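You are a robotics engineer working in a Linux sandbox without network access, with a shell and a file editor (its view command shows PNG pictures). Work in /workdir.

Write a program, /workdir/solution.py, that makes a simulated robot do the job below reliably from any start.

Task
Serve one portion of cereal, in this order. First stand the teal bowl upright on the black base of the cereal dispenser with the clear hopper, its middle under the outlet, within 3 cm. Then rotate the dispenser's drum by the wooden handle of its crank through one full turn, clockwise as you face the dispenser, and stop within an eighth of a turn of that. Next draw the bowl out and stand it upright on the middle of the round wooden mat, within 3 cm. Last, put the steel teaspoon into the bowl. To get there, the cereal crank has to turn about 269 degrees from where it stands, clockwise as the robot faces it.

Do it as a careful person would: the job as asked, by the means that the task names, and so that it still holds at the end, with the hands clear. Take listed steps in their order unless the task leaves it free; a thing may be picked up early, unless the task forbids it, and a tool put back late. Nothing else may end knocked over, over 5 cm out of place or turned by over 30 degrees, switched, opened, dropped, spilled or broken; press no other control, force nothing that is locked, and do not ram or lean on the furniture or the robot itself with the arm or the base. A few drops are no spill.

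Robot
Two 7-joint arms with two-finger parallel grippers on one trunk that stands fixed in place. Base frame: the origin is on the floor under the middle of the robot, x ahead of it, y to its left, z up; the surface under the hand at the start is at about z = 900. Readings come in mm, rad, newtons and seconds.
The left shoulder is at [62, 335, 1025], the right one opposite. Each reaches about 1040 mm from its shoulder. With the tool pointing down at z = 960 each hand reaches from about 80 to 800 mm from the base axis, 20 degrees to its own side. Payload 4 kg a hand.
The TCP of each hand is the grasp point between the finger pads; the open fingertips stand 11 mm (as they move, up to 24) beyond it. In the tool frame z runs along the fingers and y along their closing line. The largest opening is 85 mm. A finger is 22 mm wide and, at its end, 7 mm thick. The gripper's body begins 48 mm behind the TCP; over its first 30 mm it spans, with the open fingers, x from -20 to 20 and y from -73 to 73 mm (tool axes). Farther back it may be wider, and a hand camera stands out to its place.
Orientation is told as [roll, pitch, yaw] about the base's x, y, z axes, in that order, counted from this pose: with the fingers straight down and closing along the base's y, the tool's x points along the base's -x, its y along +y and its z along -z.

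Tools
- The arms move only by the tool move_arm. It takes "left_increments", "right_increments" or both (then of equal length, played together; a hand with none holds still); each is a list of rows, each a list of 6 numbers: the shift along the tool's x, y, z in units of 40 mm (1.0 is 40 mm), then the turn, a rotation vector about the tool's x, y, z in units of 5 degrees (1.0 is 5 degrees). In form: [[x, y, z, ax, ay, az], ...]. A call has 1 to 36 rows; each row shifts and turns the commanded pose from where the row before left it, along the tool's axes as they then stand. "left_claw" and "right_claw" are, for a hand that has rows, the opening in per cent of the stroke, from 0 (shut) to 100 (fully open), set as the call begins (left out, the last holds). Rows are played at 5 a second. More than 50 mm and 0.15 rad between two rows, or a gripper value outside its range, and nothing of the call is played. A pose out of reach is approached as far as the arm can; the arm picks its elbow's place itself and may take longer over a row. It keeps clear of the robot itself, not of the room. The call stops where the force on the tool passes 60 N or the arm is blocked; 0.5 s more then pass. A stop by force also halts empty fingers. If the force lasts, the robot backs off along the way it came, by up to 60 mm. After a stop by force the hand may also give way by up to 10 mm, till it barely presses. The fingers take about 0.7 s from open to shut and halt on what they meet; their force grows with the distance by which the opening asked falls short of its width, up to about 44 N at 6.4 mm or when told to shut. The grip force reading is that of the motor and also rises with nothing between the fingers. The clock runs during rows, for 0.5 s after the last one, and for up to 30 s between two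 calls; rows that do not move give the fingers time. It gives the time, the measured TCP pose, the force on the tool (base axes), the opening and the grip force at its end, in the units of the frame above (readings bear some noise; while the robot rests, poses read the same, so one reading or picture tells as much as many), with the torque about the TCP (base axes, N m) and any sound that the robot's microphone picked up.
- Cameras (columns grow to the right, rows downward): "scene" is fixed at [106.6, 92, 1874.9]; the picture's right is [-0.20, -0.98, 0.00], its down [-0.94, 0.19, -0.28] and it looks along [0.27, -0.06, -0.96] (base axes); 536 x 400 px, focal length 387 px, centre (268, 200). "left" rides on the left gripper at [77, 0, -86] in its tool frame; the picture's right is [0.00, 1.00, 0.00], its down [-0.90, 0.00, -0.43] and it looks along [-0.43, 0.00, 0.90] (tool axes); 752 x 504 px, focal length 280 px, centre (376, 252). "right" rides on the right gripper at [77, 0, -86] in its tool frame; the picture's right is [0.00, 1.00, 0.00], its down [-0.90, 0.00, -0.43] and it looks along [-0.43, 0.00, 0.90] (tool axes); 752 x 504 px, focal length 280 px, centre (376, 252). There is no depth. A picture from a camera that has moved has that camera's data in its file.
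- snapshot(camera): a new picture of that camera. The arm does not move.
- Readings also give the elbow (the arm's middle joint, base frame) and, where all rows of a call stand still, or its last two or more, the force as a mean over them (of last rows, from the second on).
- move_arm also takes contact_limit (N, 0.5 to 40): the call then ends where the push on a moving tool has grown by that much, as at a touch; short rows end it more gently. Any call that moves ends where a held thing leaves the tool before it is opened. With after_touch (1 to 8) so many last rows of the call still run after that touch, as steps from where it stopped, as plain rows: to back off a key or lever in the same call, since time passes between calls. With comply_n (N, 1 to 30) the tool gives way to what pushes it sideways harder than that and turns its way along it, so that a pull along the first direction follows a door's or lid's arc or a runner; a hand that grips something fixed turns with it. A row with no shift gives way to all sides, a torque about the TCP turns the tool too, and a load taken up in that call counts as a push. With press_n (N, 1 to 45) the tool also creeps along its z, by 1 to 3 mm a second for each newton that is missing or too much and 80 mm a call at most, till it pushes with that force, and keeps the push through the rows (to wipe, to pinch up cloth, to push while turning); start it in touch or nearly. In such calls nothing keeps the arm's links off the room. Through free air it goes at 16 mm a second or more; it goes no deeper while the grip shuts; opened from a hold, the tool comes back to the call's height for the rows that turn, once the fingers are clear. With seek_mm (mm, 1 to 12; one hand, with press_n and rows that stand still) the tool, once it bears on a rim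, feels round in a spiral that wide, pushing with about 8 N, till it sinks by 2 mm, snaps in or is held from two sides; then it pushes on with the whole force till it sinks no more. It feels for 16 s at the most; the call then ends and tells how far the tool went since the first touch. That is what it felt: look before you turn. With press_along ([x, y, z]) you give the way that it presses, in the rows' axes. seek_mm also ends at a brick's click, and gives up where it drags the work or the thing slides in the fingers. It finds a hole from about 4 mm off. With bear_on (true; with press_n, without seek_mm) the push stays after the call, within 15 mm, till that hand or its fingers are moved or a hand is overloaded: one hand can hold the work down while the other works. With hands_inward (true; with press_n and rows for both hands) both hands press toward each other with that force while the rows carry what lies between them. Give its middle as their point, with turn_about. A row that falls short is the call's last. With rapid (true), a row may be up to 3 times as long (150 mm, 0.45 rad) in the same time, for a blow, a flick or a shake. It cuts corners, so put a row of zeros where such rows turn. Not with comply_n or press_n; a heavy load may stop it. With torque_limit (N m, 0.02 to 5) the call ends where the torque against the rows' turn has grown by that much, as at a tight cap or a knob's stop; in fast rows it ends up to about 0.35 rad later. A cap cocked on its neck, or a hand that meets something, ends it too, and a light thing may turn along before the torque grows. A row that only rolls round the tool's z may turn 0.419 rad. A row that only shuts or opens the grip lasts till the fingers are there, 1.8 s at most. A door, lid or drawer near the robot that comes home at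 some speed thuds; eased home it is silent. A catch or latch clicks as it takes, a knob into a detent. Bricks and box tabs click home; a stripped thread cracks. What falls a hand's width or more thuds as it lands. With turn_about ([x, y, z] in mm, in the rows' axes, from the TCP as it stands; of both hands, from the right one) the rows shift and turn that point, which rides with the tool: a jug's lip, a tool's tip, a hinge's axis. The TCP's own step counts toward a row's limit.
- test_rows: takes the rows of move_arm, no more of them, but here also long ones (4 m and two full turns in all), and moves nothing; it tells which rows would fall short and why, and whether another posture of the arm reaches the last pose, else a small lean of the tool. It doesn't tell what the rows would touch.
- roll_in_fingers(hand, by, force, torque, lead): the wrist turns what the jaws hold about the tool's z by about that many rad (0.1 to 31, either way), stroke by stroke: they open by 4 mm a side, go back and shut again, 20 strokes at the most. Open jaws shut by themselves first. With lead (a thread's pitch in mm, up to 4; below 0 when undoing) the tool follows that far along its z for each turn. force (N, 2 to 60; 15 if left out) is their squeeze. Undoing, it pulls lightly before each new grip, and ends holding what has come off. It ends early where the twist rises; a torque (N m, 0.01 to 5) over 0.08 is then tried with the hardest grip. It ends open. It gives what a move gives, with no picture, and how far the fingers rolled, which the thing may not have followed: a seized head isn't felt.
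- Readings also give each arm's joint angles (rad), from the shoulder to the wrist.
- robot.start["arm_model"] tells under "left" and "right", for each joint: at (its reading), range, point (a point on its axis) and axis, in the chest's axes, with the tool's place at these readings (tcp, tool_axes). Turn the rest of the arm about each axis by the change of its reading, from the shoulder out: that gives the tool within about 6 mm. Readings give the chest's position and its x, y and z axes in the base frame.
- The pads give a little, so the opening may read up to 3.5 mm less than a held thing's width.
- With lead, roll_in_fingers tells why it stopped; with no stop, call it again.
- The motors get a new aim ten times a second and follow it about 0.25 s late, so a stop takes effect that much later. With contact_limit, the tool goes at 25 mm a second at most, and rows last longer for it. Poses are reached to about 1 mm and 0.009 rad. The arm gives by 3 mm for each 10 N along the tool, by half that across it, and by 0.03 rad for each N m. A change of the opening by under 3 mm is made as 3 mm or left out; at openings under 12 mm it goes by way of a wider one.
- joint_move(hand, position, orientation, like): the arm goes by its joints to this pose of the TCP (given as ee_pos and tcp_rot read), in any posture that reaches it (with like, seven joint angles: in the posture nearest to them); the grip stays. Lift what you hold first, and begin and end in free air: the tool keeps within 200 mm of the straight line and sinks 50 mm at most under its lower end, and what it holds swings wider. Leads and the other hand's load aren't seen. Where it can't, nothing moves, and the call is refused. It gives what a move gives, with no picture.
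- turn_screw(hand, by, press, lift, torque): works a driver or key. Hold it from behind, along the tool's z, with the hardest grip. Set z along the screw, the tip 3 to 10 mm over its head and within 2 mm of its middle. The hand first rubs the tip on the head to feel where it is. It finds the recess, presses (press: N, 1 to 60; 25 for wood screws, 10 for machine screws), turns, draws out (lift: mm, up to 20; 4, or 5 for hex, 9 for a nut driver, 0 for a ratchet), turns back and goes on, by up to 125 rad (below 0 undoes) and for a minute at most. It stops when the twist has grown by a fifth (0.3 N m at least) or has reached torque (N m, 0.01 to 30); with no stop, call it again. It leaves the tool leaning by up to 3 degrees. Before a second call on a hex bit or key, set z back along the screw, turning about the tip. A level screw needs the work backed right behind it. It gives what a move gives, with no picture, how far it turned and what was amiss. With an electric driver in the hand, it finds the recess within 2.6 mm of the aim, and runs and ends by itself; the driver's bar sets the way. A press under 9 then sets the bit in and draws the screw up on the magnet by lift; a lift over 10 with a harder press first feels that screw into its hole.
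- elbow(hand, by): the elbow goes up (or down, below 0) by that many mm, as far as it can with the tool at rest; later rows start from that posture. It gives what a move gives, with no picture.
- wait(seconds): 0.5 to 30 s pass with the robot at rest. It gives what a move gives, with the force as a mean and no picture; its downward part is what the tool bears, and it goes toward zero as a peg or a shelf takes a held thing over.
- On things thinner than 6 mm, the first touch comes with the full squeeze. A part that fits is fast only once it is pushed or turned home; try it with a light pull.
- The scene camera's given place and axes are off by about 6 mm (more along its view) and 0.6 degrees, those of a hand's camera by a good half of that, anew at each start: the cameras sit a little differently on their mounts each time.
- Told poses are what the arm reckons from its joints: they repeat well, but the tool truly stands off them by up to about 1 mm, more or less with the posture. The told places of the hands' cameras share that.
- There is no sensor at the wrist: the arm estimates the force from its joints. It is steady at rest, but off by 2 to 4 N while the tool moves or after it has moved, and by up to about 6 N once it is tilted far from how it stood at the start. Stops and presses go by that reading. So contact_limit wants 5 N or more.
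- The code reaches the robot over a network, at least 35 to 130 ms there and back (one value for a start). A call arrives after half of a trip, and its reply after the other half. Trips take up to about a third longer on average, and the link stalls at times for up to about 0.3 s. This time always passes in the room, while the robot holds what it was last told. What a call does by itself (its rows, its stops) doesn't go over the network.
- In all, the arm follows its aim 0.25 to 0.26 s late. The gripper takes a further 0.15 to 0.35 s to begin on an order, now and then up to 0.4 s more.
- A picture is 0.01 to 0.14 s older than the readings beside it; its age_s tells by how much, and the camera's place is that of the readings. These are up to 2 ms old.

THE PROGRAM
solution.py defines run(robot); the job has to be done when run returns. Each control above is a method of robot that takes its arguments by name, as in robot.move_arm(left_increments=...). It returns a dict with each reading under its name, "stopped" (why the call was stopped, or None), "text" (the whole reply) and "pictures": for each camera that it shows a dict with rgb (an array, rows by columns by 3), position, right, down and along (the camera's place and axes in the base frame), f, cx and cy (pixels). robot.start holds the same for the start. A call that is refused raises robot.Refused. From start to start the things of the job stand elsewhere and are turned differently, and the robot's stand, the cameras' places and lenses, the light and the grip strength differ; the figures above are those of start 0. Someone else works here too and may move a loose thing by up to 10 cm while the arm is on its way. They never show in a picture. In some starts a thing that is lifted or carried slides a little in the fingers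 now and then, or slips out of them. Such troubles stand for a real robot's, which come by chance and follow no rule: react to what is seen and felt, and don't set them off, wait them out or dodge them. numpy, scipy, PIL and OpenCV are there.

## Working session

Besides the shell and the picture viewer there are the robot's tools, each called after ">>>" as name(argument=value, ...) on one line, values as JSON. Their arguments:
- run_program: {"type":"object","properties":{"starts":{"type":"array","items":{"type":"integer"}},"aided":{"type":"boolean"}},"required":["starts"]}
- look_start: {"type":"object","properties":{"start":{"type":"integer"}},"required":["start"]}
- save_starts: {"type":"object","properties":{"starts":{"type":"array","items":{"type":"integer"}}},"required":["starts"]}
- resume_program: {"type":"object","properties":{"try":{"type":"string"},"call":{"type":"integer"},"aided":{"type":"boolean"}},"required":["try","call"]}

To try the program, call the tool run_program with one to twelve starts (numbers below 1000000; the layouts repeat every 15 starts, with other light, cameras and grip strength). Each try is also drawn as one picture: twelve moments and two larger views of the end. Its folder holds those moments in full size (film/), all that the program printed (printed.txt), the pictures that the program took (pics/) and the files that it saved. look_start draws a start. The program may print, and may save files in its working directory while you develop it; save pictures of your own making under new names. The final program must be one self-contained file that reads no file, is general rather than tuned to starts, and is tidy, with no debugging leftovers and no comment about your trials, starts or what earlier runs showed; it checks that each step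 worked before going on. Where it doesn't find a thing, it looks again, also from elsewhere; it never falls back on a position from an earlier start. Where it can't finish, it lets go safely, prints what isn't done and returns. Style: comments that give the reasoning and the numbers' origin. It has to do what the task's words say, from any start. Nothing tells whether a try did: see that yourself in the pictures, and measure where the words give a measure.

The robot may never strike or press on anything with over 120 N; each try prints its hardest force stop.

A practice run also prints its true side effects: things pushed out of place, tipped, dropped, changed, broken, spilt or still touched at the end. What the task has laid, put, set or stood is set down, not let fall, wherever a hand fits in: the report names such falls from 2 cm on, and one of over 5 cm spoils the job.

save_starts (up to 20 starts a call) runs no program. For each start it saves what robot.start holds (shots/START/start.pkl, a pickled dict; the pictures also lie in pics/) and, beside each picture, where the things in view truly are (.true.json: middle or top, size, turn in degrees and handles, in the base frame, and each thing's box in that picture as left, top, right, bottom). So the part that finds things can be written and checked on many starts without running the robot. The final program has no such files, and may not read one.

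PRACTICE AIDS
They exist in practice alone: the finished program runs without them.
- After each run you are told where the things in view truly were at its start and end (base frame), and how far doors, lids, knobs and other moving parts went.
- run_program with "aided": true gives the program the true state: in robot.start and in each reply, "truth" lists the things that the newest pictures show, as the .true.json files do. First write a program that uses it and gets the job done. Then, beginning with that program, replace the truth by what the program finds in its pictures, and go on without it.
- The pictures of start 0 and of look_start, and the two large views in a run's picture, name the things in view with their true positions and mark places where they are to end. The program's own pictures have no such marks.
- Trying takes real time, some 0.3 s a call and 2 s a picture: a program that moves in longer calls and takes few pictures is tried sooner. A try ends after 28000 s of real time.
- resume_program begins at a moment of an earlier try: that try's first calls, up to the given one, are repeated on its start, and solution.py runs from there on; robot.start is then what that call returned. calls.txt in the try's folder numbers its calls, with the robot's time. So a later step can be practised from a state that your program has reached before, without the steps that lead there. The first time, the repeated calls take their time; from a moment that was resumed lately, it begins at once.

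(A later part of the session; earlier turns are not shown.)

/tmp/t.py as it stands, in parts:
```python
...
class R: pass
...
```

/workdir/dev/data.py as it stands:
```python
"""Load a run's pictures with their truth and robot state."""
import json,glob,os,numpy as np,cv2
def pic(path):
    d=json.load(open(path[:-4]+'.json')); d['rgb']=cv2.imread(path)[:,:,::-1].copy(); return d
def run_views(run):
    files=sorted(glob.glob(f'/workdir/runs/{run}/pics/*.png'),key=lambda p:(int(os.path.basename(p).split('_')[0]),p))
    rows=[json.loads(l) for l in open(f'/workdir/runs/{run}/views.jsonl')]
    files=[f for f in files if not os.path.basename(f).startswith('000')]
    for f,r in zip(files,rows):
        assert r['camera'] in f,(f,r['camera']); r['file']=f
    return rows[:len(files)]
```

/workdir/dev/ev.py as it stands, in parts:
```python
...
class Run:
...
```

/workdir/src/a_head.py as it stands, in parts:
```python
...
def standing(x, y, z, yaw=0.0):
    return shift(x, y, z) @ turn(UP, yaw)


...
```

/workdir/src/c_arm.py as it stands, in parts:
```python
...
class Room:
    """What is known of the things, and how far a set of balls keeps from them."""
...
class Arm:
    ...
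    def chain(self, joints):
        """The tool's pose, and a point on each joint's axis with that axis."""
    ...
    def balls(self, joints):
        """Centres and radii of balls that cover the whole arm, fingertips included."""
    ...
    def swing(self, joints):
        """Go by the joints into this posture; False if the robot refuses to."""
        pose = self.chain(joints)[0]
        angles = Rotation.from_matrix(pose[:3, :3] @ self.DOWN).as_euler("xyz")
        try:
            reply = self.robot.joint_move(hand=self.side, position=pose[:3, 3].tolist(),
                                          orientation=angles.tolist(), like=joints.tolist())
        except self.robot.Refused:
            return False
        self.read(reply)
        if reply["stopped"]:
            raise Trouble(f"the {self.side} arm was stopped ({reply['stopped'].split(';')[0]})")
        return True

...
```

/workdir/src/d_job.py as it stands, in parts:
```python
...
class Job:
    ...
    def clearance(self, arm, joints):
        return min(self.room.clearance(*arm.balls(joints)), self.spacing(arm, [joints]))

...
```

```bash
cd /workdir && cut -c1-230 runs/008_start36/log.txt | sed -e 's/ real [0-9]*//' -e 's/joint_move/JM/' | grep -v "JM\| test " | sed -n 1,130p
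```

```text
STEP look over the counter
1 move_arm run survey left t 1.6 [338.0, 121.7, 1276.3] F [0.5, -0.8, -0.4] gap 85.2 q [0.6, 0.2, -0.0, 0.9, 0.0, 2.1, 2.5]  
2 move_arm run survey right t 3.8 [353.1, -216.7, 1280.0] F [0.8, -0.6, -1.5] gap 85.2 q [-0.2, 0.1, -0.7, 1.0, 0.1, 2.1, 2.7]  
5 snap left (' bowl', [576.0, 21.0, 930.0], 0) ('spoon', [517.0, -137.0, 903.0], 0)
7 snap left (' bowl', [576.0, 21.0, 930.0], 0) ('spoon', [517.0, -137.0, 903.0], 0)
11 snap right (' bowl', [576.0, 21.0, 930.0], 0) ('spoon', [517.0, -137.0, 903.0], 0)
13 snap right (' bowl', [576.0, 21.0, 930.0], 0) ('spoon', [517.0, -137.0, 903.0], 0)
16 snap left (' bowl', [576.0, 21.0, 930.0], 0) ('spoon', [517.0, -137.0, 903.0], 0)
17 snap right (' bowl', [576.0, 21.0, 930.0], 0) ('spoon', [517.0, -137.0, 903.0], 0)
18 snap scene (' bowl', [576.0, 21.0, 930.0], 0) ('spoon', [517.0, -137.0, 903.0], 0)
top 899.9957280215724
fit dark [423.] [0.76] [11.55  3.25  0.  ]
fit dark [423. 133.] [0.76 0.95] [-0.05 -0.13  0.   -0.08]
crock 3.7590356
fit red [370.] [0.73] [ 1.738e+01  3.505e+01 -1.000e-02]
obstacles [  20. -246.    0.] [ -4. 434.   0.]
21 snap left (' bowl', [576.0, 21.0, 930.0], 0) ('spoon', [517.0, -137.0, 903.0], 0)
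28 snap right (' bowl', [576.0, 21.0, 930.0], 0) ('spoon', [517.0, -137.0, 903.0], 0)
fit dark [162.] [0.68] [-0.49  1.52 -0.  ]
fit dark [155.  88.] [0.65 0.83] [-0.01 -0.27  0.01  0.04]
dispenser [ 782.9 -148.7  900. ] [-44.6  92.4]
STEP stand the bowl under the outlet
33 snap left (' bowl', [576.0, 21.0, 930.0], 0) ('spoon', [517.0, -137.0, 903.0], 0)
34 snap right (' bowl', [576.0, 21.0, 930.0], 0) ('spoon', [517.0, -137.0, 903.0], 0)
35 snap scene (' bowl', [576.0, 21.0, 930.0], 0) ('spoon', [517.0, -137.0, 903.0], 0)
fit teal [138.] [0.97] [-0.37  1.94 -5.66 -0.01  0.    0.  ]
39 move_arm grasp_bowl fingers right t 105.0 [499.0, 96.7, 1078.0] F [0.1, -1.2, -0.7] gap 30.0 q [1.2, 0.9, 0.9, 0.6, -0.2, 1.8, 0.1]  
40 snap right (' bowl', [576.0, 21.0, 930.0], 0) ('spoon', [517.0, -137.0, 903.0], 0)
fit teal [88.] [0.98] [-0.7   0.23 -0.52 -0.01 -0.01  0.  ]
41 move_arm move_bowl grasp_bowl right t 106.8 [511.4, 84.3, 995.1] F [-0.5, 0.5, 0.1] gap 30.0 q [1.3, 0.9, 0.9, 0.9, -0.2, 1.5, 0.1]  
42 snap right (' bowl', [576.0, 21.0, 930.0], 0) ('spoon', [517.0, -137.0, 903.0], 0)
fit teal [65.] [0.97] [ 0.32 -0.59  0.55  0.01 -0.    0.  ]
43 move_arm move_bowl grasp_bowl right t 109.6 [526.7, 70.2, 956.4] F [-0.5, 0.1, 2.0] gap 30.0 q [1.3, 0.9, 0.9, 1.0, -0.2, 1.4, 0.2]  
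44 move_arm grasp_bowl fingers right t 112.0 [526.7, 70.4, 956.4] F [-0.4, 0.4, 1.7] gap 5.6 q [1.3, 0.9, 0.9, 1.0, -0.2, 1.4, 0.2]  
45 move_arm bowl_under_outlet move_bowl right t 113.7 [526.0, 69.8, 977.7] F [0.0, -0.4, -3.7] gap 5.6 q [1.3, 0.9, 0.9, 0.9, -0.2, 1.4, 0.2]  
46 snap right (' bowl', [574.0, 20.0, 951.0], 0) ('spoon', [517.0, -137.0, 903.0], 0)
fit teal [45.] [0.92] [-1.21 -0.   -0.18 -0.    0.    0.02]
held [574.1  19.8 950.6] 0.6108930809253351
47 move_arm bowl_under_outlet move_bowl right t 116.2 [609.3, 41.5, 964.5] F [-2.6, -0.3, -2.1] gap 5.6 q [1.1, 1.2, 1.0, 0.6, -0.1, 1.6, 0.0]  
48 snap right (' bowl', [652.0, -19.0, 957.0], 15) ('spoon', [517.0, -137.0, 903.0], 0)
fit teal [44.] [0.92] [-0.38  0.07 -1.31  0.01  0.    0.  ]
held [651.3 -18.6 957.6] 15.565747716581363
49 snap left (' bowl', [652.0, -19.0, 957.0], 15) ('spoon', [517.0, -137.0, 903.0], 0)
50 snap right (' bowl', [652.0, -19.0, 957.0], 15) ('spoon', [517.0, -137.0, 903.0], 0)
51 snap scene (' bowl', [652.0, -19.0, 957.0], 15) ('spoon', [517.0, -137.0, 903.0], 0)
fit dark [124.] [0.78] [-10.15   6.3   -0.  ]
fit dark [124.   8.] [0.78 0.18] [-0.08  0.01 -0.   -0.  ]
52 move_arm bowl_under_outlet move_bowl right t 120.3 [731.1, -76.4, 964.2] F [-0.5, 0.7, -3.8] gap 5.6 q [0.8, 1.2, 1.0, 0.5, -0.2, 1.5, 0.2]  
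53 snap right (' bowl', [774.0, -137.0, 957.0], 16) ('spoon', [517.0, -137.0, 903.0], 0)
fit teal [46.] [0.96] [ 0.52 -0.07  1.04 -0.   -0.01 -0.01]
held [ 774.3 -136.4  957.1] 16.159023253007653
54 move_arm bowl_under_outlet move_bowl right t 121.6 [730.3, -77.2, 961.5] F [-0.5, -0.7, -2.3] gap 5.6 q [0.9, 1.2, 1.0, 0.6, -0.2, 1.5, 0.2]  
55 move_arm move_bowl set_down right t 123.3 [731.0, -76.9, 955.1] F [-0.4, 0.5, 0.1] gap 5.6 q [0.9, 1.2, 1.0, 0.6, -0.2, 1.4, 0.2]  stopped in row 6 (right hand): the force on the tool changed by as much as was asked; t
56 move_arm set_down fingers right t 125.6 [731.0, -77.0, 955.3] F [-0.3, 0.0, 0.9] gap 30.0 q [0.9, 1.2, 1.0, 0.6, -0.2, 1.4, 0.2]  
57 move_arm bowl_under_outlet move_bowl right t 126.8 [736.5, -86.1, 966.9] F [-1.4, 0.6, -1.9] gap 30.0 q [0.8, 1.2, 1.0, 0.5, -0.2, 1.5, 0.2]  
58 move_arm move_bowl withdraw right t 128.2 [722.1, -66.4, 996.0] F [-1.8, -1.0, -0.8] gap 30.0 q [0.8, 1.2, 0.9, 0.4, -0.2, 1.6, 0.2]  
65 snap left (' bowl', [779.0, -143.0, 942.0], 0) ('spoon', [517.0, -137.0, 903.0], 0)
72 snap right (' bowl', [779.0, -143.0, 942.0], 0) ('spoon', [517.0, -137.0, 903.0], 0)
fit dark [113.] [0.63] [-0.1  -0.1  -0.01]
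fit dark [109. 100.] [0.6  0.94] [-0.12 -0.19  0.    0.02]
dispenser [ 782.5 -148.7  900. ] [-45.   91.1]
fit teal [89.] [0.67] [-0.32  3.64  6.96 -0.03 -0.02  0.  ]
check the outlet [ 780.6 -141.9  912. ] [ 782.5 -148.7  900. ] 7 1.7
STEP turn the crank
81 move_arm turn_crank fingers right t 186.5 [642.3, -45.8, 1062.8] F [-2.8, -0.6, -1.2] gap 52.0 q [0.9, 1.0, -0.0, 1.1, 1.5, 1.7, 2.5]  
82 snap left (' bowl', [779.0, -143.0, 942.0], 0) ('spoon', [517.0, -137.0, 903.0], 0)
83 snap right (' bowl', [779.0, -143.0, 942.0], 0) ('spoon', [517.0, -137.0, 903.0], 0)
84 snap scene (' bowl', [779.0, -143.0, 942.0], 0) ('spoon', [517.0, -137.0, 903.0], 0)
fit teal [88.] [0.73] [-0.9   2.43  5.86 -0.01 -0.01  0.  ]
85 move_arm run turn_crank right t 188.2 [660.4, -62.4, 1060.6] F [-1.1, -1.0, -1.6] gap 52.0 q [0.9, 1.0, -0.0, 1.2, 1.5, 1.7, 2.5]  
86 move_arm run turn_crank right t 191.8 [692.2, -95.8, 1063.5] F [-2.7, -0.3, -2.2] gap 52.0 q [0.8, 1.0, -0.0, 1.2, 1.6, 1.6, 2.5]  
87 move_arm turn_crank fingers right t 195.1 [691.5, -96.0, 1063.0] F [-2.3, 0.2, -2.5] gap 20.0 q [0.8, 1.0, -0.0, 1.2, 1.5, 1.6, 2.5]  
88 move_arm run turn_crank right t 202.8 [729.1, -57.4, 1071.6] F [-1.7, 3.6, -9.6] gap 20.0 q [0.8, 1.1, 0.0, 0.9, 1.5, 1.6, -0.8]  
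89 move_arm run turn_crank right t 206.4 [710.8, -76.3, 1089.0] F [-1.9, -0.2, -14.2] gap 20.0 q [0.8, 1.0, 0.0, 1.0, 1.5, 1.6, -2.1]  
90 move_arm turn_crank fingers right t 209.5 [710.9, -76.3, 1090.4] F [-1.6, -0.3, -2.2] gap 52.4 q [0.8, 1.0, 0.0, 1.0, 1.5, 1.6, -2.1]  
91 move_arm run turn_crank right t 211.2 [660.9, -27.1, 1090.1] F [-2.8, -0.9, -1.3] gap 52.4 q [0.9, 1.1, -0.0, 1.0, 1.5, 1.7, -2.1]  
97 snap left (' bowl', [779.0, -140.0, 942.0], 0) ('spoon', [517.0, -137.0, 903.0], 0)
104 snap right (' bowl', [779.0, -140.0, 942.0], 0) ('spoon', [517.0, -137.0, 903.0], 0)
fit dark [112.] [0.64] [-1.21  2.28 -0.01]
fit dark [114.  79.] [0.66 0.72] [ 0.3  -0.01 -0.01 -0.09]
dispenser [ 783.5 -146.5  900. ] [-46.    5.1]
STEP stand the bowl on the mat
109 snap left (' bowl', [779.0, -140.0, 942.0], 0) ('spoon', [517.0, -137.0, 903.0], 0)
110 snap right (' bowl', [779.0, -140.0, 942.0], 0) ('spoon', [517.0, -137.0, 903.0], 0)
111 snap scene (' bowl', [779.0, -140.0, 942.0], 0) ('spoon', [517.0, -137.0, 903.0], 0)
fit wood [132.] [0.76] [2.71 1.61]
112 snap left (' bowl', [779.0, -140.0, 942.0], 0) ('spoon', [517.0, -137.0, 903.0], 0)
113 snap right (' bowl', [779.0, -140.0, 942.0], 0) ('spoon', [517.0, -137.0, 903.0], 0)
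114 snap scene (' bowl', [779.0, -140.0, 942.0], 0) ('spoon', [517.0, -137.0, 903.0], 0)
fit teal [70.] [0.59] [ 6.75 -7.54  4.09 -0.   -0.01  0.  ]
118 move_arm grasp_bowl fingers left t 259.3 [653.3, -103.0, 1032.8] F [1.7, -1.1, -1.1] gap 29.6 q [0.7, 0.6, -0.1, 1.2, 0.6, 0.7, -2.4]  
119 snap left (' bowl', [775.0, -167.0, 942.0], 0) ('spoon', [517.0, -137.0, 903.0], 0)
fit teal [46.] [1.] [-6.040e+00 -2.578e+01  3.670e+00 -1.000e-02 -1.000e-02  0.000e+00]
120 move_arm free_bowl fingers left t 261.2 [653.3, -103.0, 1032.8] F [1.7, -1.1, -1.1] gap 29.6 q [0.7, 0.6, -0.1, 1.2, 0.6, 0.7, -2.4]  
121 move_arm move_bowl withdraw left t 263.7 [547.3, -40.7, 1108.4] F [-0.3, -2.8, -2.1] gap 29.6 q [0.8, 0.3, -0.1, 1.5, 0.6, 0.7, -2.4]  
TROUBLE the bowl is not where it was seen
STEP stand the bowl on the mat
124 snap left (' bowl', [775.0, -167.0, 942.0], 0) ('spoon', [517.0, -137.0, 903.0], 0)
125 snap right (' bowl', [775.0, -167.0, 942.0], 0) ('spoon', [517.0, -137.0, 903.0], 0)
126 snap scene (' bowl', [775.0, -167.0, 942.0], 0) ('spoon', [517.0, -137.0, 903.0], 0)
fit teal [75.] [0.54] [ 1.41 -1.2   4.2  -0.01 -0.01  0.  ]
127 snap left (' bowl', [775.0, -167.0, 942.0], 0) ('spoon', [517.0, -137.0, 903.0], 0)
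128 snap right (' bowl', [775.0, -167.0, 942.0], 0) ('spoon', [517.0, -137.0, 903.0], 0)
129 snap scene (' bowl', [775.0, -167.0, 942.0], 0) ('spoon', [517.0, -137.0, 903.0], 0)
fit wood [133.] [0.76] [2.75 1.59]
130 snap left (' bowl', [775.0, -167.0, 942.0], 0) ('spoon', [517.0, -137.0, 903.0], 0)
131 snap right (' bowl', [775.0, -167.0, 942.0], 0) ('spoon', [517.0, -137.0, 903.0], 0)
132 snap scene (' bowl', [775.0, -167.0, 942.0], 0) ('spoon', [517.0, -137.0, 903.0], 0)
fit teal [74.] [0.53] [ 1.99 -1.88  4.46 -0.01 -0.01  0.  ]
137 move_arm grasp_bowl fingers left t 278.0 [648.9, -130.1, 1033.4] F [0.3, -1.2, -0.3] gap 29.6 q [0.7, 0.7, -0.1, 1.2, 0.6, 0.7, -2.4]  
138 snap left (' bowl', [775.0, -167.0, 942.0], 0) ('spoon', [517.0, -137.0, 903.0], 0)
fit teal [43.] [0.81] [-1.76  0.48  3.96  0.    0.    0.  ]
139 move_arm move_bowl grasp_bowl left t 279.4 [674.7, -137.5, 1000.7] F [1.0, -2.5, 0.4] gap 29.6 q [0.7, 0.8, -0.1, 1.1, 0.6, 0.7, -2.4]  
140 snap left (' bowl', [775.0, -167.0, 942.0], 0) ('spoon', [517.0, -137.0, 903.0], 0)
fit teal [45.] [0.87] [ 0.26 -0.25  0.05  0.    0.    0.  ]
141 move_arm move_bowl grasp_bowl left t 282.2 [703.4, -145.8, 969.2] F [-0.8, -1.8, 0.2] gap 29.6 q [0.7, 0.8, -0.1, 1.1, 0.6, 0.6, -2.4]  
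142 move_arm grasp_bowl fingers left t 285.3 [703.4, -145.7, 969.5] F [-0.2, -2.7, -1.7] gap 5.6 q [0.7, 0.8, -0.1, 1.1, 0.6, 0.7, -2.4]  
143 move_arm bowl_onto_mat move_bowl left t 286.6 [692.7, -143.0, 965.3] F [1.7, -2.6, -1.8] gap 5.6 q [0.7, 0.8, -0.1, 1.1, 0.6, 0.7, -2.5]  
144 snap left (' bowl', [767.0, -165.0, 954.0], 16) ('spoon', [517.0, -137.0, 903.0], 0)
fit teal [46.] [0.92] [-0.08 -0.2   3.64 -0.    0.01  0.  ]
held [ 766.2 -163.8  954.7] 15.925483740726149
145 move_arm bowl_onto_mat move_bowl left t 290.1 [564.5, -11.4, 965.7] F [1.9, -2.2, -2.6] gap 5.6 q [0.9, 0.4, 0.2, 1.8, 0.8, 0.3, -2.7]  
146 snap left (' bowl', [638.0, -33.0, 955.0], 16) ('spoon', [517.0, -137.0, 903.0], 0)
fit teal [48.] [0.96] [ 0.13 -0.08  0.99 -0.01  0.   -0.  ]
held [638.6 -32.7 954.9] 16.4181630408654
147 snap left (' bowl', [638.0, -34.0, 955.0], 16) ('spoon', [517.0, -137.0, 903.0], 0)
148 snap right (' bowl', [638.0, -34.0, 955.0], 16) ('spoon', [517.0, -137.0, 903.0], 0)
149 snap scene (' bowl', [638.0, -34.0, 955.0], 16) ('spoon', [517.0, -137.0, 903.0], 0)
fit wood [92.] [0.98] [-1.2  -2.39]
150 move_arm bowl_onto_mat move_bowl left t 296.0 [660.9, 189.2, 983.8] F [1.3, -1.3, -2.5] gap 5.6 q [-0.4, 0.7, -0.8, 1.4, 0.3, 0.9, -1.2]  
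```

View /workdir/runs/008_start36/film.png

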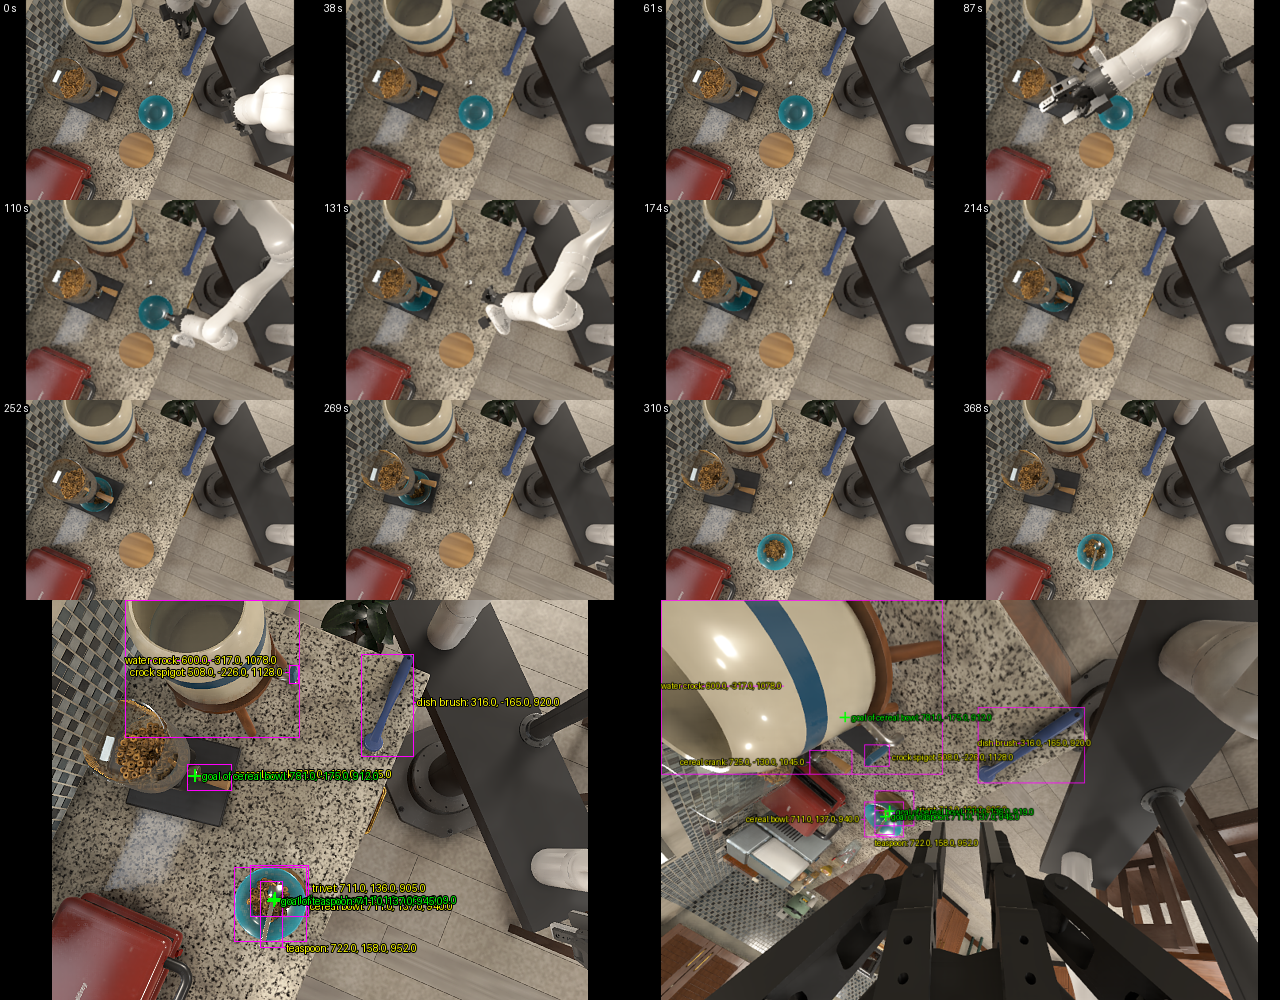

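```bash
cd /workdir && grep -n "joint_move" runs/008_start36/log.txt | cut -d: -f2- | awk '$1>104 && $1<138' | sed -e 's/ real [0-9]*//' | cut -c1-200; python - <<'E'
import json
last=None
for l in open('runs/008_start36/views.jsonl'):
    r=json.loads(l); T={t['name']:t for t in r['truth']}
    if 'cereal crank' in T and 'spot under the cereal dispenser' in T:
        k=(T['cereal crank']['now'],T['spot under the cereal dispenser']['top'],T['spot under the cereal dispenser']['yaw'])
        if k!=last: print(r['n'],k); last=k
E
sed -n 114,119p runs/008_start36/calls.txt | cut -c1-600
```

```text
105 joint_move go begin right t 242.4 [706.2, -4.3, 1372.7] F [-2.2, -0.8, -1.0] gap 52.4 q [0.6, 0.3, -0.1, 1.3, -1.7, -0.5, -0.3] dq 0.02 
106 joint_move go begin right t 245.4 [635.3, -9.4, 1501.5] F [-1.6, -0.1, 0.2] gap 52.4 q [0.4, 0.1, 0.0, 1.3, -1.2, 0.2, -0.7] dq 0.05 
107 joint_move go begin right t 248.4 [510.7, -98.7, 1418.1] F [-1.2, -1.0, 1.7] gap 52.4 q [0.1, -0.1, 0.0, 1.4, -0.8, 1.0, -1.1] dq 0.01 
108 joint_move go begin right t 251.4 [309.2, -289.9, 1300.1] F [0.2, -0.5, 0.6] gap 52.4 q [-0.1, -0.3, 0.1, 1.4, -0.3, 1.8, -1.4] dq 0.00 
115 joint_move move_bowl begin left t 254.4 [564.3, 215.2, 1194.2] F [0.5, -2.0, -0.7] gap 85.2 q [0.3, 0.2, -0.0, 1.3, 0.1, 1.2, -1.9] dq 0.01 
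116 joint_move move_bowl begin left t 256.8 [655.1, -100.7, 1033.3] F [0.1, 4.0, 2.0] gap 86.0 q [0.7, 0.6, -0.1, 1.2, 0.6, 0.7, -2.4] dq 0.03 
122 joint_move go begin left t 265.9 [491.7, 224.3, 1205.4] F [2.4, -3.0, -1.7] gap 29.6 q [0.4, -0.0, 0.1, 1.5, 0.1, 1.3, -1.9] dq 0.06 
123 joint_move go begin left t 268.2 [310.0, 289.8, 1300.1] F [0.7, -2.0, -2.5] gap 29.6 q [-0.1, -0.3, 0.1, 1.4, -0.3, 1.8, -1.4] dq 0.01 
133 joint_move move_bowl begin left t 271.0 [546.3, 185.8, 1257.9] F [-0.4, -3.3, -0.5] gap 29.6 q [0.3, 0.2, -0.1, 1.1, 0.1, 1.4, -1.8] dq 0.07 
134 joint_move move_bowl begin left t 273.7 [648.9, -129.5, 1162.8] F [0.4, -1.4, -2.1] gap 29.6 q [0.7, 0.6, -0.2, 0.8, 0.5, 1.1, -2.2] dq 0.01 
135 joint_move move_bowl begin left t 275.4 [648.7, -129.4, 1033.4] F [-0.1, -1.5, -0.7] gap 29.6 q [0.7, 0.7, -0.1, 1.2, 0.6, 0.7, -2.4] dq 0.01 
5 (91.2, [783.0, -151.0, 912.0], -135.0)
65 (91.3, [783.0, -151.0, 912.0], -135.0)
97 (362.9, [783.0, -148.0, 912.0], -136.0)
119 (478.5, [781.0, -175.0, 912.0], -126.0)
138 (521.6, [781.0, -175.0, 912.0], -126.0)
140 (522.9, [781.0, -175.0, 912.0], -126.0)
144 (551.3, [781.0, -175.0, 912.0], -126.0)
114 251.9 s snapshot
115 254.4 s joint_move
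116 256.8 s joint_move
117 256.8 s test_rows
118 259.3 s move_arm
119 259.4 s snapshot
```

```bash
cd /workdir/dev && cat > t_x.py <<'E'
from ev import *
np.set_printoptions(suppress=True,precision=2,linewidth=200)
r=Run('008_start36'); a=r.arms[0]; R={x['n']:x for x in r.rows}
q0,q1=[np.array(R[n]['state']['left_joint angles']) for n in (114,119)]
room=Room(); room.dispenser=standing(783,-148,900,radians(-46)); room.crank=radians(3); room.bowl=np.array([779,-140,912.]); a.gap=85
for s in np.linspace(0,1,31)[12:]:
    q=q0+(q1-q0)*s; c,rad=a.balls(q); cl=[room.clearance(c[i:i+1],rad[i:i+1]) for i in range(len(c))]
    print('%.2f'%s,a.chain(q)[0][:3,3].round(),'%.0f'%min(cl),np.argmin(cl),end=' | ')
print(abs(q1-q0).max())
E
python t_x.py
```

```text
0.40 [ 519.  249. 1219.] 75 0 | 0.43 [ 535.  239. 1211.] 75 0 | 0.47 [ 550.  227. 1203.] 75 0 | 0.50 [ 564.  214. 1195.] 75 0 | 0.53 [ 578.  200. 1186.] 75 0 | 0.57 [ 591.  185. 1177.] 75 0 | 0.60 [ 603.  168. 1168.] 75 0 | 0.63 [ 614.  151. 1159.] 75 0 | 0.67 [ 625.  132. 1149.] 75 0 | 0.70 [ 634.  112. 1139.] 75 0 | 0.73 [ 642.   91. 1129.] 75 0 | 0.77 [ 648.   70. 1119.] 75 0 | 0.80 [ 654.   47. 1108.] 75 0 | 0.83 [ 658.   23. 1097.] 72 34 | 0.87 [ 660.   -1. 1085.] 51 34 | 0.90 [ 661.  -26. 1073.] 28 29 | 0.93 [ 660.  -51. 1060.] 7 29 | 0.97 [ 658.  -77. 1047.] -2 29 | 1.00 [ 653. -103. 1034.] 20 29 | 1.0859999999999999
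```

```bash
cd /workdir; ls; wc -l src/*; cat mk.sh; cat src/a_head.py
```

```text
dev
mk.sh
mont.py
pics
runs
sh.py
shots
solution.py
src
start0
summ.py
  135 src/a_head.py
  180 src/b1_view.py
  140 src/b2_fit.py
   91 src/b3_spoon.py
  149 src/b4_eyes.py
   27 src/b_stub.py
  230 src/c_arm.py
  659 src/d_job.py
   44 src/x_spoon.py
   31 src/z_debug.py
 1686 total
#!/bin/bash
# usage: mk.sh dev|final
cd /workdir
F="src/a_head.py src/b1_view.py src/b2_fit.py src/b3_spoon.py src/b4_eyes.py src/c_arm.py src/d_job.py"
join() { python - "$@" <<'P'
import sys
print("\n\n\n".join(open(f).read().strip("\n") for f in sys.argv[1:]))
P
}
case $1 in
 dev) join $F src/z_debug.py > solution.py;;
 final) join $F | grep -v '^ *log(' > solution.py;;
esac
"""Serve one portion of cereal: bowl under the outlet, crank round, bowl onto the mat, spoon in.

The cameras are first calibrated on the speckled counter. Every thing is found by fitting its
known shape to several pictures, is looked at again just before it is touched, and is measured
once more after each step. Lengths are mm, angles rad, poses 4 x 4 matrices in the base frame.
The sizes of the things and of the hand were read off rectified close-up pictures.
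"""
import contextlib
import itertools
import math
from math import cos, pi, radians, sin
from typing import Callable, NamedTuple

import cv2
import numpy as np
from scipy.optimize import least_squares
from scipy.spatial.transform import Rotation

X, Y, UP = np.eye(3)

# Bowl: outer (radius, height) from foot to rim. Its wall leans out by 25 degrees at the rim.
BOWL = ((30.0, 0.0), (52.0, 18.0), (63.0, 38.0), (72.0, 59.0))
FOOT_R, (RIM_R, RIM_Z), WALL_LEAN = BOWL[0][0], BOWL[-1], radians(25)
MAT_R, MAT_Z = 75.0, 10.0
# Dispenser. Its frame lies on the counter under the outlet, x pointing to its back.
BASE_FRONT, BASE_BACK, BASE_HALF, BASE_Z = -90.0, 125.0, 90.0, 12.0
AXLE_Z, CRANK_R = 163.0, 26.0
HANDLE_END, HANDLE_ROOT = -112.0, -55.0
HANDLE_RADII = 11.8, 8.6  # at its end and at its root
# The task gives 269 degrees as the way from where the crank stands to the drum's full turn.
CRANK_TURN = radians(269)
# Spoon. Its frame lies on the counter under the tip of its head, x pointing along the handle.
SPOON_LENGTH, HEAD_LENGTH, HEAD_WIDTH, STEM_WIDTH = 136.0, 43.0, 29.0, 9.5
SPOON_Z = 4.0  # height of its outline
CROCK_R, CROCK_BAND_Z = 105.0, 286.0  # the water crock beside the dispenser, at its blue band
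TIPS = 24.0  # nearly shut fingertips stand this far beyond the TCP
STROKE = 85.0


class Trouble(Exception):
    """An attempt went wrong; the step that made it may look and try again."""


class Undone(Trouble):
    """What the step before had brought about no longer holds, so that step comes again."""


# ------------------------------------------------------------------ geometry

def unit(v):
    return np.asarray(v, float) / np.linalg.norm(v)


def wrap(angle):
    return (angle + pi) % (2 * pi) - pi


def apart(a, b):
    """Distance of two places as seen from above."""
    return math.hypot(a[0] - b[0], a[1] - b[1])


def heading(pose):
    """Where a pose's x axis points, as seen from above."""
    return math.atan2(pose[1, 0], pose[0, 0])


def shift(x, y, z):
    pose = np.eye(4)
    pose[:3, 3] = x, y, z
    return pose


def turn(axis, angle):
    x, y, z = axis
    cross = np.array([[0, -z, y], [z, 0, -x], [-y, x, 0]])
    pose = np.eye(4)
    pose[:3, :3] += sin(angle) * cross + (1 - cos(angle)) * cross @ cross
    return pose


def standing(x, y, z, yaw=0.0):
    return shift(x, y, z) @ turn(UP, yaw)


def frame(origin, z, x):
    """The pose with this origin and z axis whose x axis lies nearest to x."""
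    z = unit(z)
    x = unit(x - z * np.dot(x, z))
    pose = shift(*origin)
    pose[:3, :3] = np.column_stack([x, np.cross(z, x), z])
    return pose


def carry(pose, points):
    """Points given in a pose's frame, in the frame that the pose is given in."""
    return np.asarray(points, float) @ pose[:3, :3].T + pose[:3, 3]


def ring(radius, z, count):
    angles = np.linspace(0, 2 * pi, count, endpoint=False)
    return np.column_stack([radius * np.cos(angles), radius * np.sin(angles), np.full(count, z)])


def rotation_vector(matrix):
    return Rotation.from_matrix(matrix[:3, :3]).as_rotvec()


def straight(poses, step, swing):
    """The poses after the first, filled in so that no stride is over step mm or swing rad."""
    dense = []
    for a, b in zip(poses, poses[1:]):
        way, spin = b[:3, 3] - a[:3, 3], rotation_vector(a[:3, :3].T @ b[:3, :3])
        angle = np.linalg.norm(spin)
        count = max(1, math.ceil(max(np.linalg.norm(way) / step, angle / swing)))
        dense += [shift(*way * k / count) @ a @ turn(spin / max(angle, 1e-9), angle * k / count)
                  for k in range(1, count + 1)]
    return dense


def blend(keys, step, swing):
    """Rows (x, y, z, yaw, tilt) filled in evenly between the key rows, the first included."""
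    keys = np.array(keys, float)
    dense = [keys[0]]
    for a, b in zip(keys, keys[1:]):
        count = math.ceil(max(np.linalg.norm((b - a)[:3]) / step, abs(b - a)[3:].max() / swing))
        dense += [a + (b - a) * k / count for k in range(1, count + 1)]
    return dense


def handle_place(angle, x):
    """A point on the handle's axis in the dispenser's frame; the angle counts clockwise from up."""
    return np.array([x, -CRANK_R * sin(angle), AXLE_Z + CRANK_R * cos(angle)])
```

```bash
cd /workdir; cat src/c_arm.py
```

```text
# ------------------------------------------------------------------ room and arms

def hand_balls(gap):
    """Balls (x, y, z, radius) in the tool frame that cover the hand behind its finger pads."""
    balls = [(-43, 0, -105, 26), (82, 0, -103, 27)]  # the box at its back and the camera
    balls += [(0, 0, -z, 41) for z in range(118, 310, 32)]
    for side in (-1, 1):
        balls += [(0, side * (gap / 2 + 13), -22, 16), (0, side * (gap / 4 + 39), -46, 14),
                  (0, side * (gap / 9 + 54), -70, 11), (0, side * 22, -78, 22),
                  (62, side * 24, -158, 27)]
    return np.array(balls, float)


class Room:
    """What is known of the things, and how far a set of balls keeps from them."""

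    def __init__(self):
        self.top = 900.0  # height of the counter, as the task gives it, until it is measured
        self.dispenser = self.crock = self.press = None  # poses on the counter
        self.crank = None  # angle of the handle
        self.bowl = self.mat = None  # middle of the bowl's foot and of the mat's top

    @property
    def front(self):
        """The direction in which the dispenser faces."""
        return heading(self.dispenser) + pi

    def blocks(self, with_bowl):
        """Upright blocks: frame, x range, y range, z range and a radius that rounds them out."""
        blocks = [(shift(-33, 0, 0), 0, 0, 0, 0, 0, 1700, 35),  # the robot's own mast and head
                  (shift(-10, 0, 0), -30, 30, -90, 90, 1520, 1700, 30)]
        if self.dispenser is not None:
            _, y, z = handle_place(self.crank, 0)
            blocks += [(self.dispenser, *block) for block in (
                (BASE_FRONT, BASE_BACK, -BASE_HALF, BASE_HALF, 0, BASE_Z, 0),
                (-30, 117, -30, 30, 136, 195, 8),  # drum housing
                (0, 0, 0, 0, 115, 136, 26),  # outlet
                (HANDLE_ROOT, -38, -13, 13, AXLE_Z - 13, AXLE_Z + 13, 0),  # hub
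                (HANDLE_END, HANDLE_ROOT, y - 11, y + 11, z - 11, z + 11, 0),
                (100, 125, -19, 19, 0, 195, 0),  # post
                (0, 0, 0, 0, 195, 222, 48), (0, 0, 0, 0, 222, 360, 65))]  # hopper
        if self.crock is not None:
            blocks += [(self.crock, *block) for block in (
                (0, 0, 0, 0, 130, 362, 112), (-85, 85, -85, 85, 0, 130, 12),  # body and legs
                (-165, -100, 0, 0, 155, 255, 14))]  # spigot
        if self.press is not None:
            blocks += [(self.press, *block) for block in (
                (-120, 120, -135, 135, 0, 120, 15), (-157, -120, -95, 95, 75, 97, 15))]
        if with_bowl and self.bowl is not None:
            blocks.append((shift(*self.bowl), 0, 0, 0, 0, 0, RIM_Z, RIM_R))
        return blocks

    def clearance(self, centres, radii, with_bowl=True):
        """The least clearance of a set of balls, or of each of several sets."""
        least = centres[..., 2] - self.top
        for pose, x0, x1, y0, y1, z0, z1, rounding in self.blocks(with_bowl):
            local = (centres - pose[:3, 3]) @ pose[:3, :3]
            out = np.maximum(np.maximum([x0, y0, z0] - local, local - [x1, y1, z1]), 0)
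            flat = np.maximum(np.hypot(out[..., 0], out[..., 1]) - rounding, 0)
            least = np.minimum(least, np.hypot(flat, out[..., 2]))
        return (least - radii).min(-1)

    def along(self, poses, balls, with_bowl=True):
        """For each pose, the clearance of balls (x, y, z, radius) that ride on it."""
        poses = np.array(poses)
        centres = balls[:, :3] @ poses[:, :3, :3].transpose(0, 2, 1) + poses[:, None, :3, 3]
        return self.clearance(centres, balls[:, 3], with_bowl)

    def sweep(self, poses, balls, with_bowl=True):
        return self.along(poses, balls, with_bowl).min()


class Arm:
    """One arm: its kinematics, its readings and its moves, all by poses in the base frame."""

    DOWN = np.diag([-1.0, 1.0, -1.0])  # the tool's axes at roll = pitch = yaw = 0
    LINK_BALLS = 16  # so many of the arm's balls, the first ones, cover upper arm and forearm

    def __init__(self, robot, side):
        self.robot, self.side = robot, side
        self.sign = 1 if side == "left" else -1
        model, chest = robot.start["arm_model"][side], np.array(robot.start["chest position"])
        self.zero, self.limits = np.array(model["at"]), np.array(model["range"])
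        self.limits[3, 0] = 0.25  # the elbow is kept from stretching out
        self.points = np.array(model["point"]) + chest
        self.axes = np.array([unit(axis) for axis in model["axis"]])
        self.tool = frame(model["tcp"] + chest, model["tool_axes"][2], model["tool_axes"][0])
        self.read(robot.start)

    def read(self, reply):
        self.pose = shift(*reply[self.side + "_ee_pos"])
        angles = reply[self.side + "_tcp_rot"]
        self.pose[:3, :3] = Rotation.from_euler("xyz", angles).as_matrix() @ self.DOWN
        self.joints = np.array(reply[self.side + "_joint angles"])
        self.gap = reply[self.side + "_finger_gap"]

    def chain(self, joints):
        """The tool's pose, and a point on each joint's axis with that axis."""
        pose, points, axes = np.eye(4), [], []
        for point, axis, angle in zip(self.points, self.axes, joints - self.zero):
            points.append(carry(pose, point))
            axes.append(pose[:3, :3] @ axis)
            pose = pose @ shift(*point) @ turn(axis, angle) @ shift(*-point)
        return pose @ self.tool, np.array(points), np.array(axes)

    def balls(self, joints):
        """Centres and radii of balls that cover the whole arm, fingertips included."""
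        pose, points, _ = self.chain(joints)
        links = np.vstack([np.linspace(points[1], points[3], 9),
                           np.linspace(points[3], points[5], 7)])
        hand = np.vstack([hand_balls(self.gap), [0, 0, 0, 28]])
        return (np.vstack([links, carry(pose, hand[:, :3])]),
                np.concatenate([np.full(len(links), 50.0), hand[:, 3]]))

    def margin(self, joints):
        return min((joints - self.limits[:, 0]).min(), (self.limits[:, 1] - joints).min())

    def crossing(self, place):
        """A cost for reaching over to the other arm's side, where that arm is in the way."""
        return max(0, -self.sign * place[1]) / 150

    def solve(self, joints, target):
        """Joints near these that reach the target (damped least squares), or None.

        Like the robot's own controller, it keeps the elbow from swivelling about the line from
        shoulder to wrist.
        """
        for _ in range(12):
            pose, points, axes = self.chain(joints)
            # 300 mm, the length of the hand, weigh as much as one rad; the elbow a tenth of that.
            error = np.concatenate([(target - pose)[:3, 3] / 300,
                                    rotation_vector(target[:3, :3] @ pose[:3, :3].T), [0]])
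            if np.linalg.norm(error) < 0.004:
                return joints
            sideways = unit(np.cross(points[5] - points[1], points[3] - points[1]))
            swivel = np.cross(axes, points[3] - points) @ sideways * (np.arange(7) < 3) / 3000
            slopes = np.vstack([np.cross(axes, pose[:3, 3] - points).T / 300, axes.T, swivel])
            joints = joints + np.linalg.solve(slopes.T @ slopes + 1e-3 * np.eye(7), slopes.T @ error)
        return None

    def postures(self, target):
        """Postures for a pose with the elbow up or outward, the most comfortable first."""
        shoulder = self.points[1]
        upper, fore, hand = np.linalg.norm(
            np.diff([*self.points[[1, 3, 5]], self.tool[:3, 3]], axis=0), axis=1)
        wrist = carry(target, [0, 0, -hand])
        reach = np.linalg.norm(wrist - shoulder)
        if not upper - fore < reach < upper + fore - 10:
            return []
        line = frame(shoulder, wrist - shoulder, UP)
        along = (reach ** 2 + upper ** 2 - fore ** 2) / (2 * reach)
        height = math.sqrt(upper ** 2 - along ** 2)
        found = []
        for swivel in np.radians([4, -20, 25, -45, 50]):
            # Shoulder and wrist are taken as ball joints (z-y-z angles), good to about 0.05 rad.
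            elbow = carry(line, [height * cos(swivel), -self.sign * height * sin(swivel), along])
            first, second = unit(elbow - shoulder), unit(wrist - elbow)
            hinge = np.cross(first, second)
            upper_axes = frame(elbow, first, np.cross(hinge, first))[:3, :3]
            fore_axes = frame(elbow, second, np.cross(hinge, second))[:3, :3]
            ends = [Rotation.from_matrix(axes).as_euler("ZYZ")
                    for axes in (upper_axes, fore_axes.T @ target[:3, :3] * [-1, -1, 1])]
            for a, b in itertools.product(*((end, wrap(end * [1, -1, 1] + [pi, 0, pi])) for end in ends)):
                joints = np.array([-a[0], a[1], a[2], math.acos(first @ second), *b])
                joints[::2] *= self.sign
                if self.margin(joints) > 0.1:
                    effort = 0.2 * abs(joints - self.joints).max() + 0.5 * abs(swivel) + 0.1 * abs(a[2])
                    found.append((effort - min(self.margin(joints), 0.5), joints))
        return [joints for _, joints in sorted(found, key=lambda item: item[0])]

    def follow(self, joints, poses, margin):
        """The postures along a path, or None if a joint comes within the margin of its limit."""
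        track = []
        for pose in poses:
            joints = self.solve(joints, pose)
            if joints is None or self.margin(joints) < margin:
                return None
            track.append(joints)
        return track

    def swing(self, joints):
        """Go by the joints into this posture; False if the robot refuses to."""
        pose = self.chain(joints)[0]
        angles = Rotation.from_matrix(pose[:3, :3] @ self.DOWN).as_euler("xyz")
        try:
            reply = self.robot.joint_move(hand=self.side, position=pose[:3, 3].tolist(),
                                          orientation=angles.tolist(), like=joints.tolist())
        except self.robot.Refused:
            return False
        self.read(reply)
        if reply["stopped"]:
            raise Trouble(f"the {self.side} arm was stopped ({reply['stopped'].split(';')[0]})")
        return True

    def rows(self, poses):
        """The tool-frame increments that lead from where the tool is through the poses."""
        steps = [np.linalg.inv(a) @ b for a, b in zip([self.pose, *poses], poses)]
        return [(step[:3, 3] / 40).tolist() + (np.degrees(rotation_vector(step)) / 5).tolist()
                for step in steps]

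    def reaches(self, path):
        """Whether the robot itself finds the whole path in reach; it takes 36 rows to test."""
        picks = np.unique(np.linspace(0, len(path) - 1, 36).round().astype(int))
        rows = self.rows([path[index] for index in picks])
        return len(path) == 1 or "every row is in reach" in self.robot.test_rows(
            **{self.side + "_increments": rows})["text"]

    def move(self, poses, step=35.0, gap=None, rest=2, touch=None, strict=True):
        """Go straight through the poses, then rest some rows. With touch (N), tell if it was felt."""
        poses = straight([self.pose, *poses], step, 0.13)
        rows = self.rows(poses) + [[0.0] * 6] * rest
        options = {} if touch is None else {"contact_limit": touch}
        if gap is not None:
            options[self.side + "_claw"] = 100 * gap / STROKE
        for first in range(0, len(rows), 36):
            reply = self.robot.move_arm(**{self.side + "_increments": rows[first:first + 36]}, **options)
            self.read(reply)
            if reply["stopped"] and touch is not None:
                return True
            if reply["stopped"]:
                raise Trouble(f"the {self.side} arm was stopped ({reply['stopped'].split(';')[0]})")
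        if strict and poses and np.linalg.norm((self.pose - poses[-1])[:3, 3]) > 12:
            raise Trouble(f"the {self.side} arm fell short of its aim")
        return False

    def fingers(self, gap):
        """Set the opening. Six rows and the call's end cover the gripper's 0.75 s lag and 0.7 s run."""
        self.move([], gap=gap, rest=6)
```

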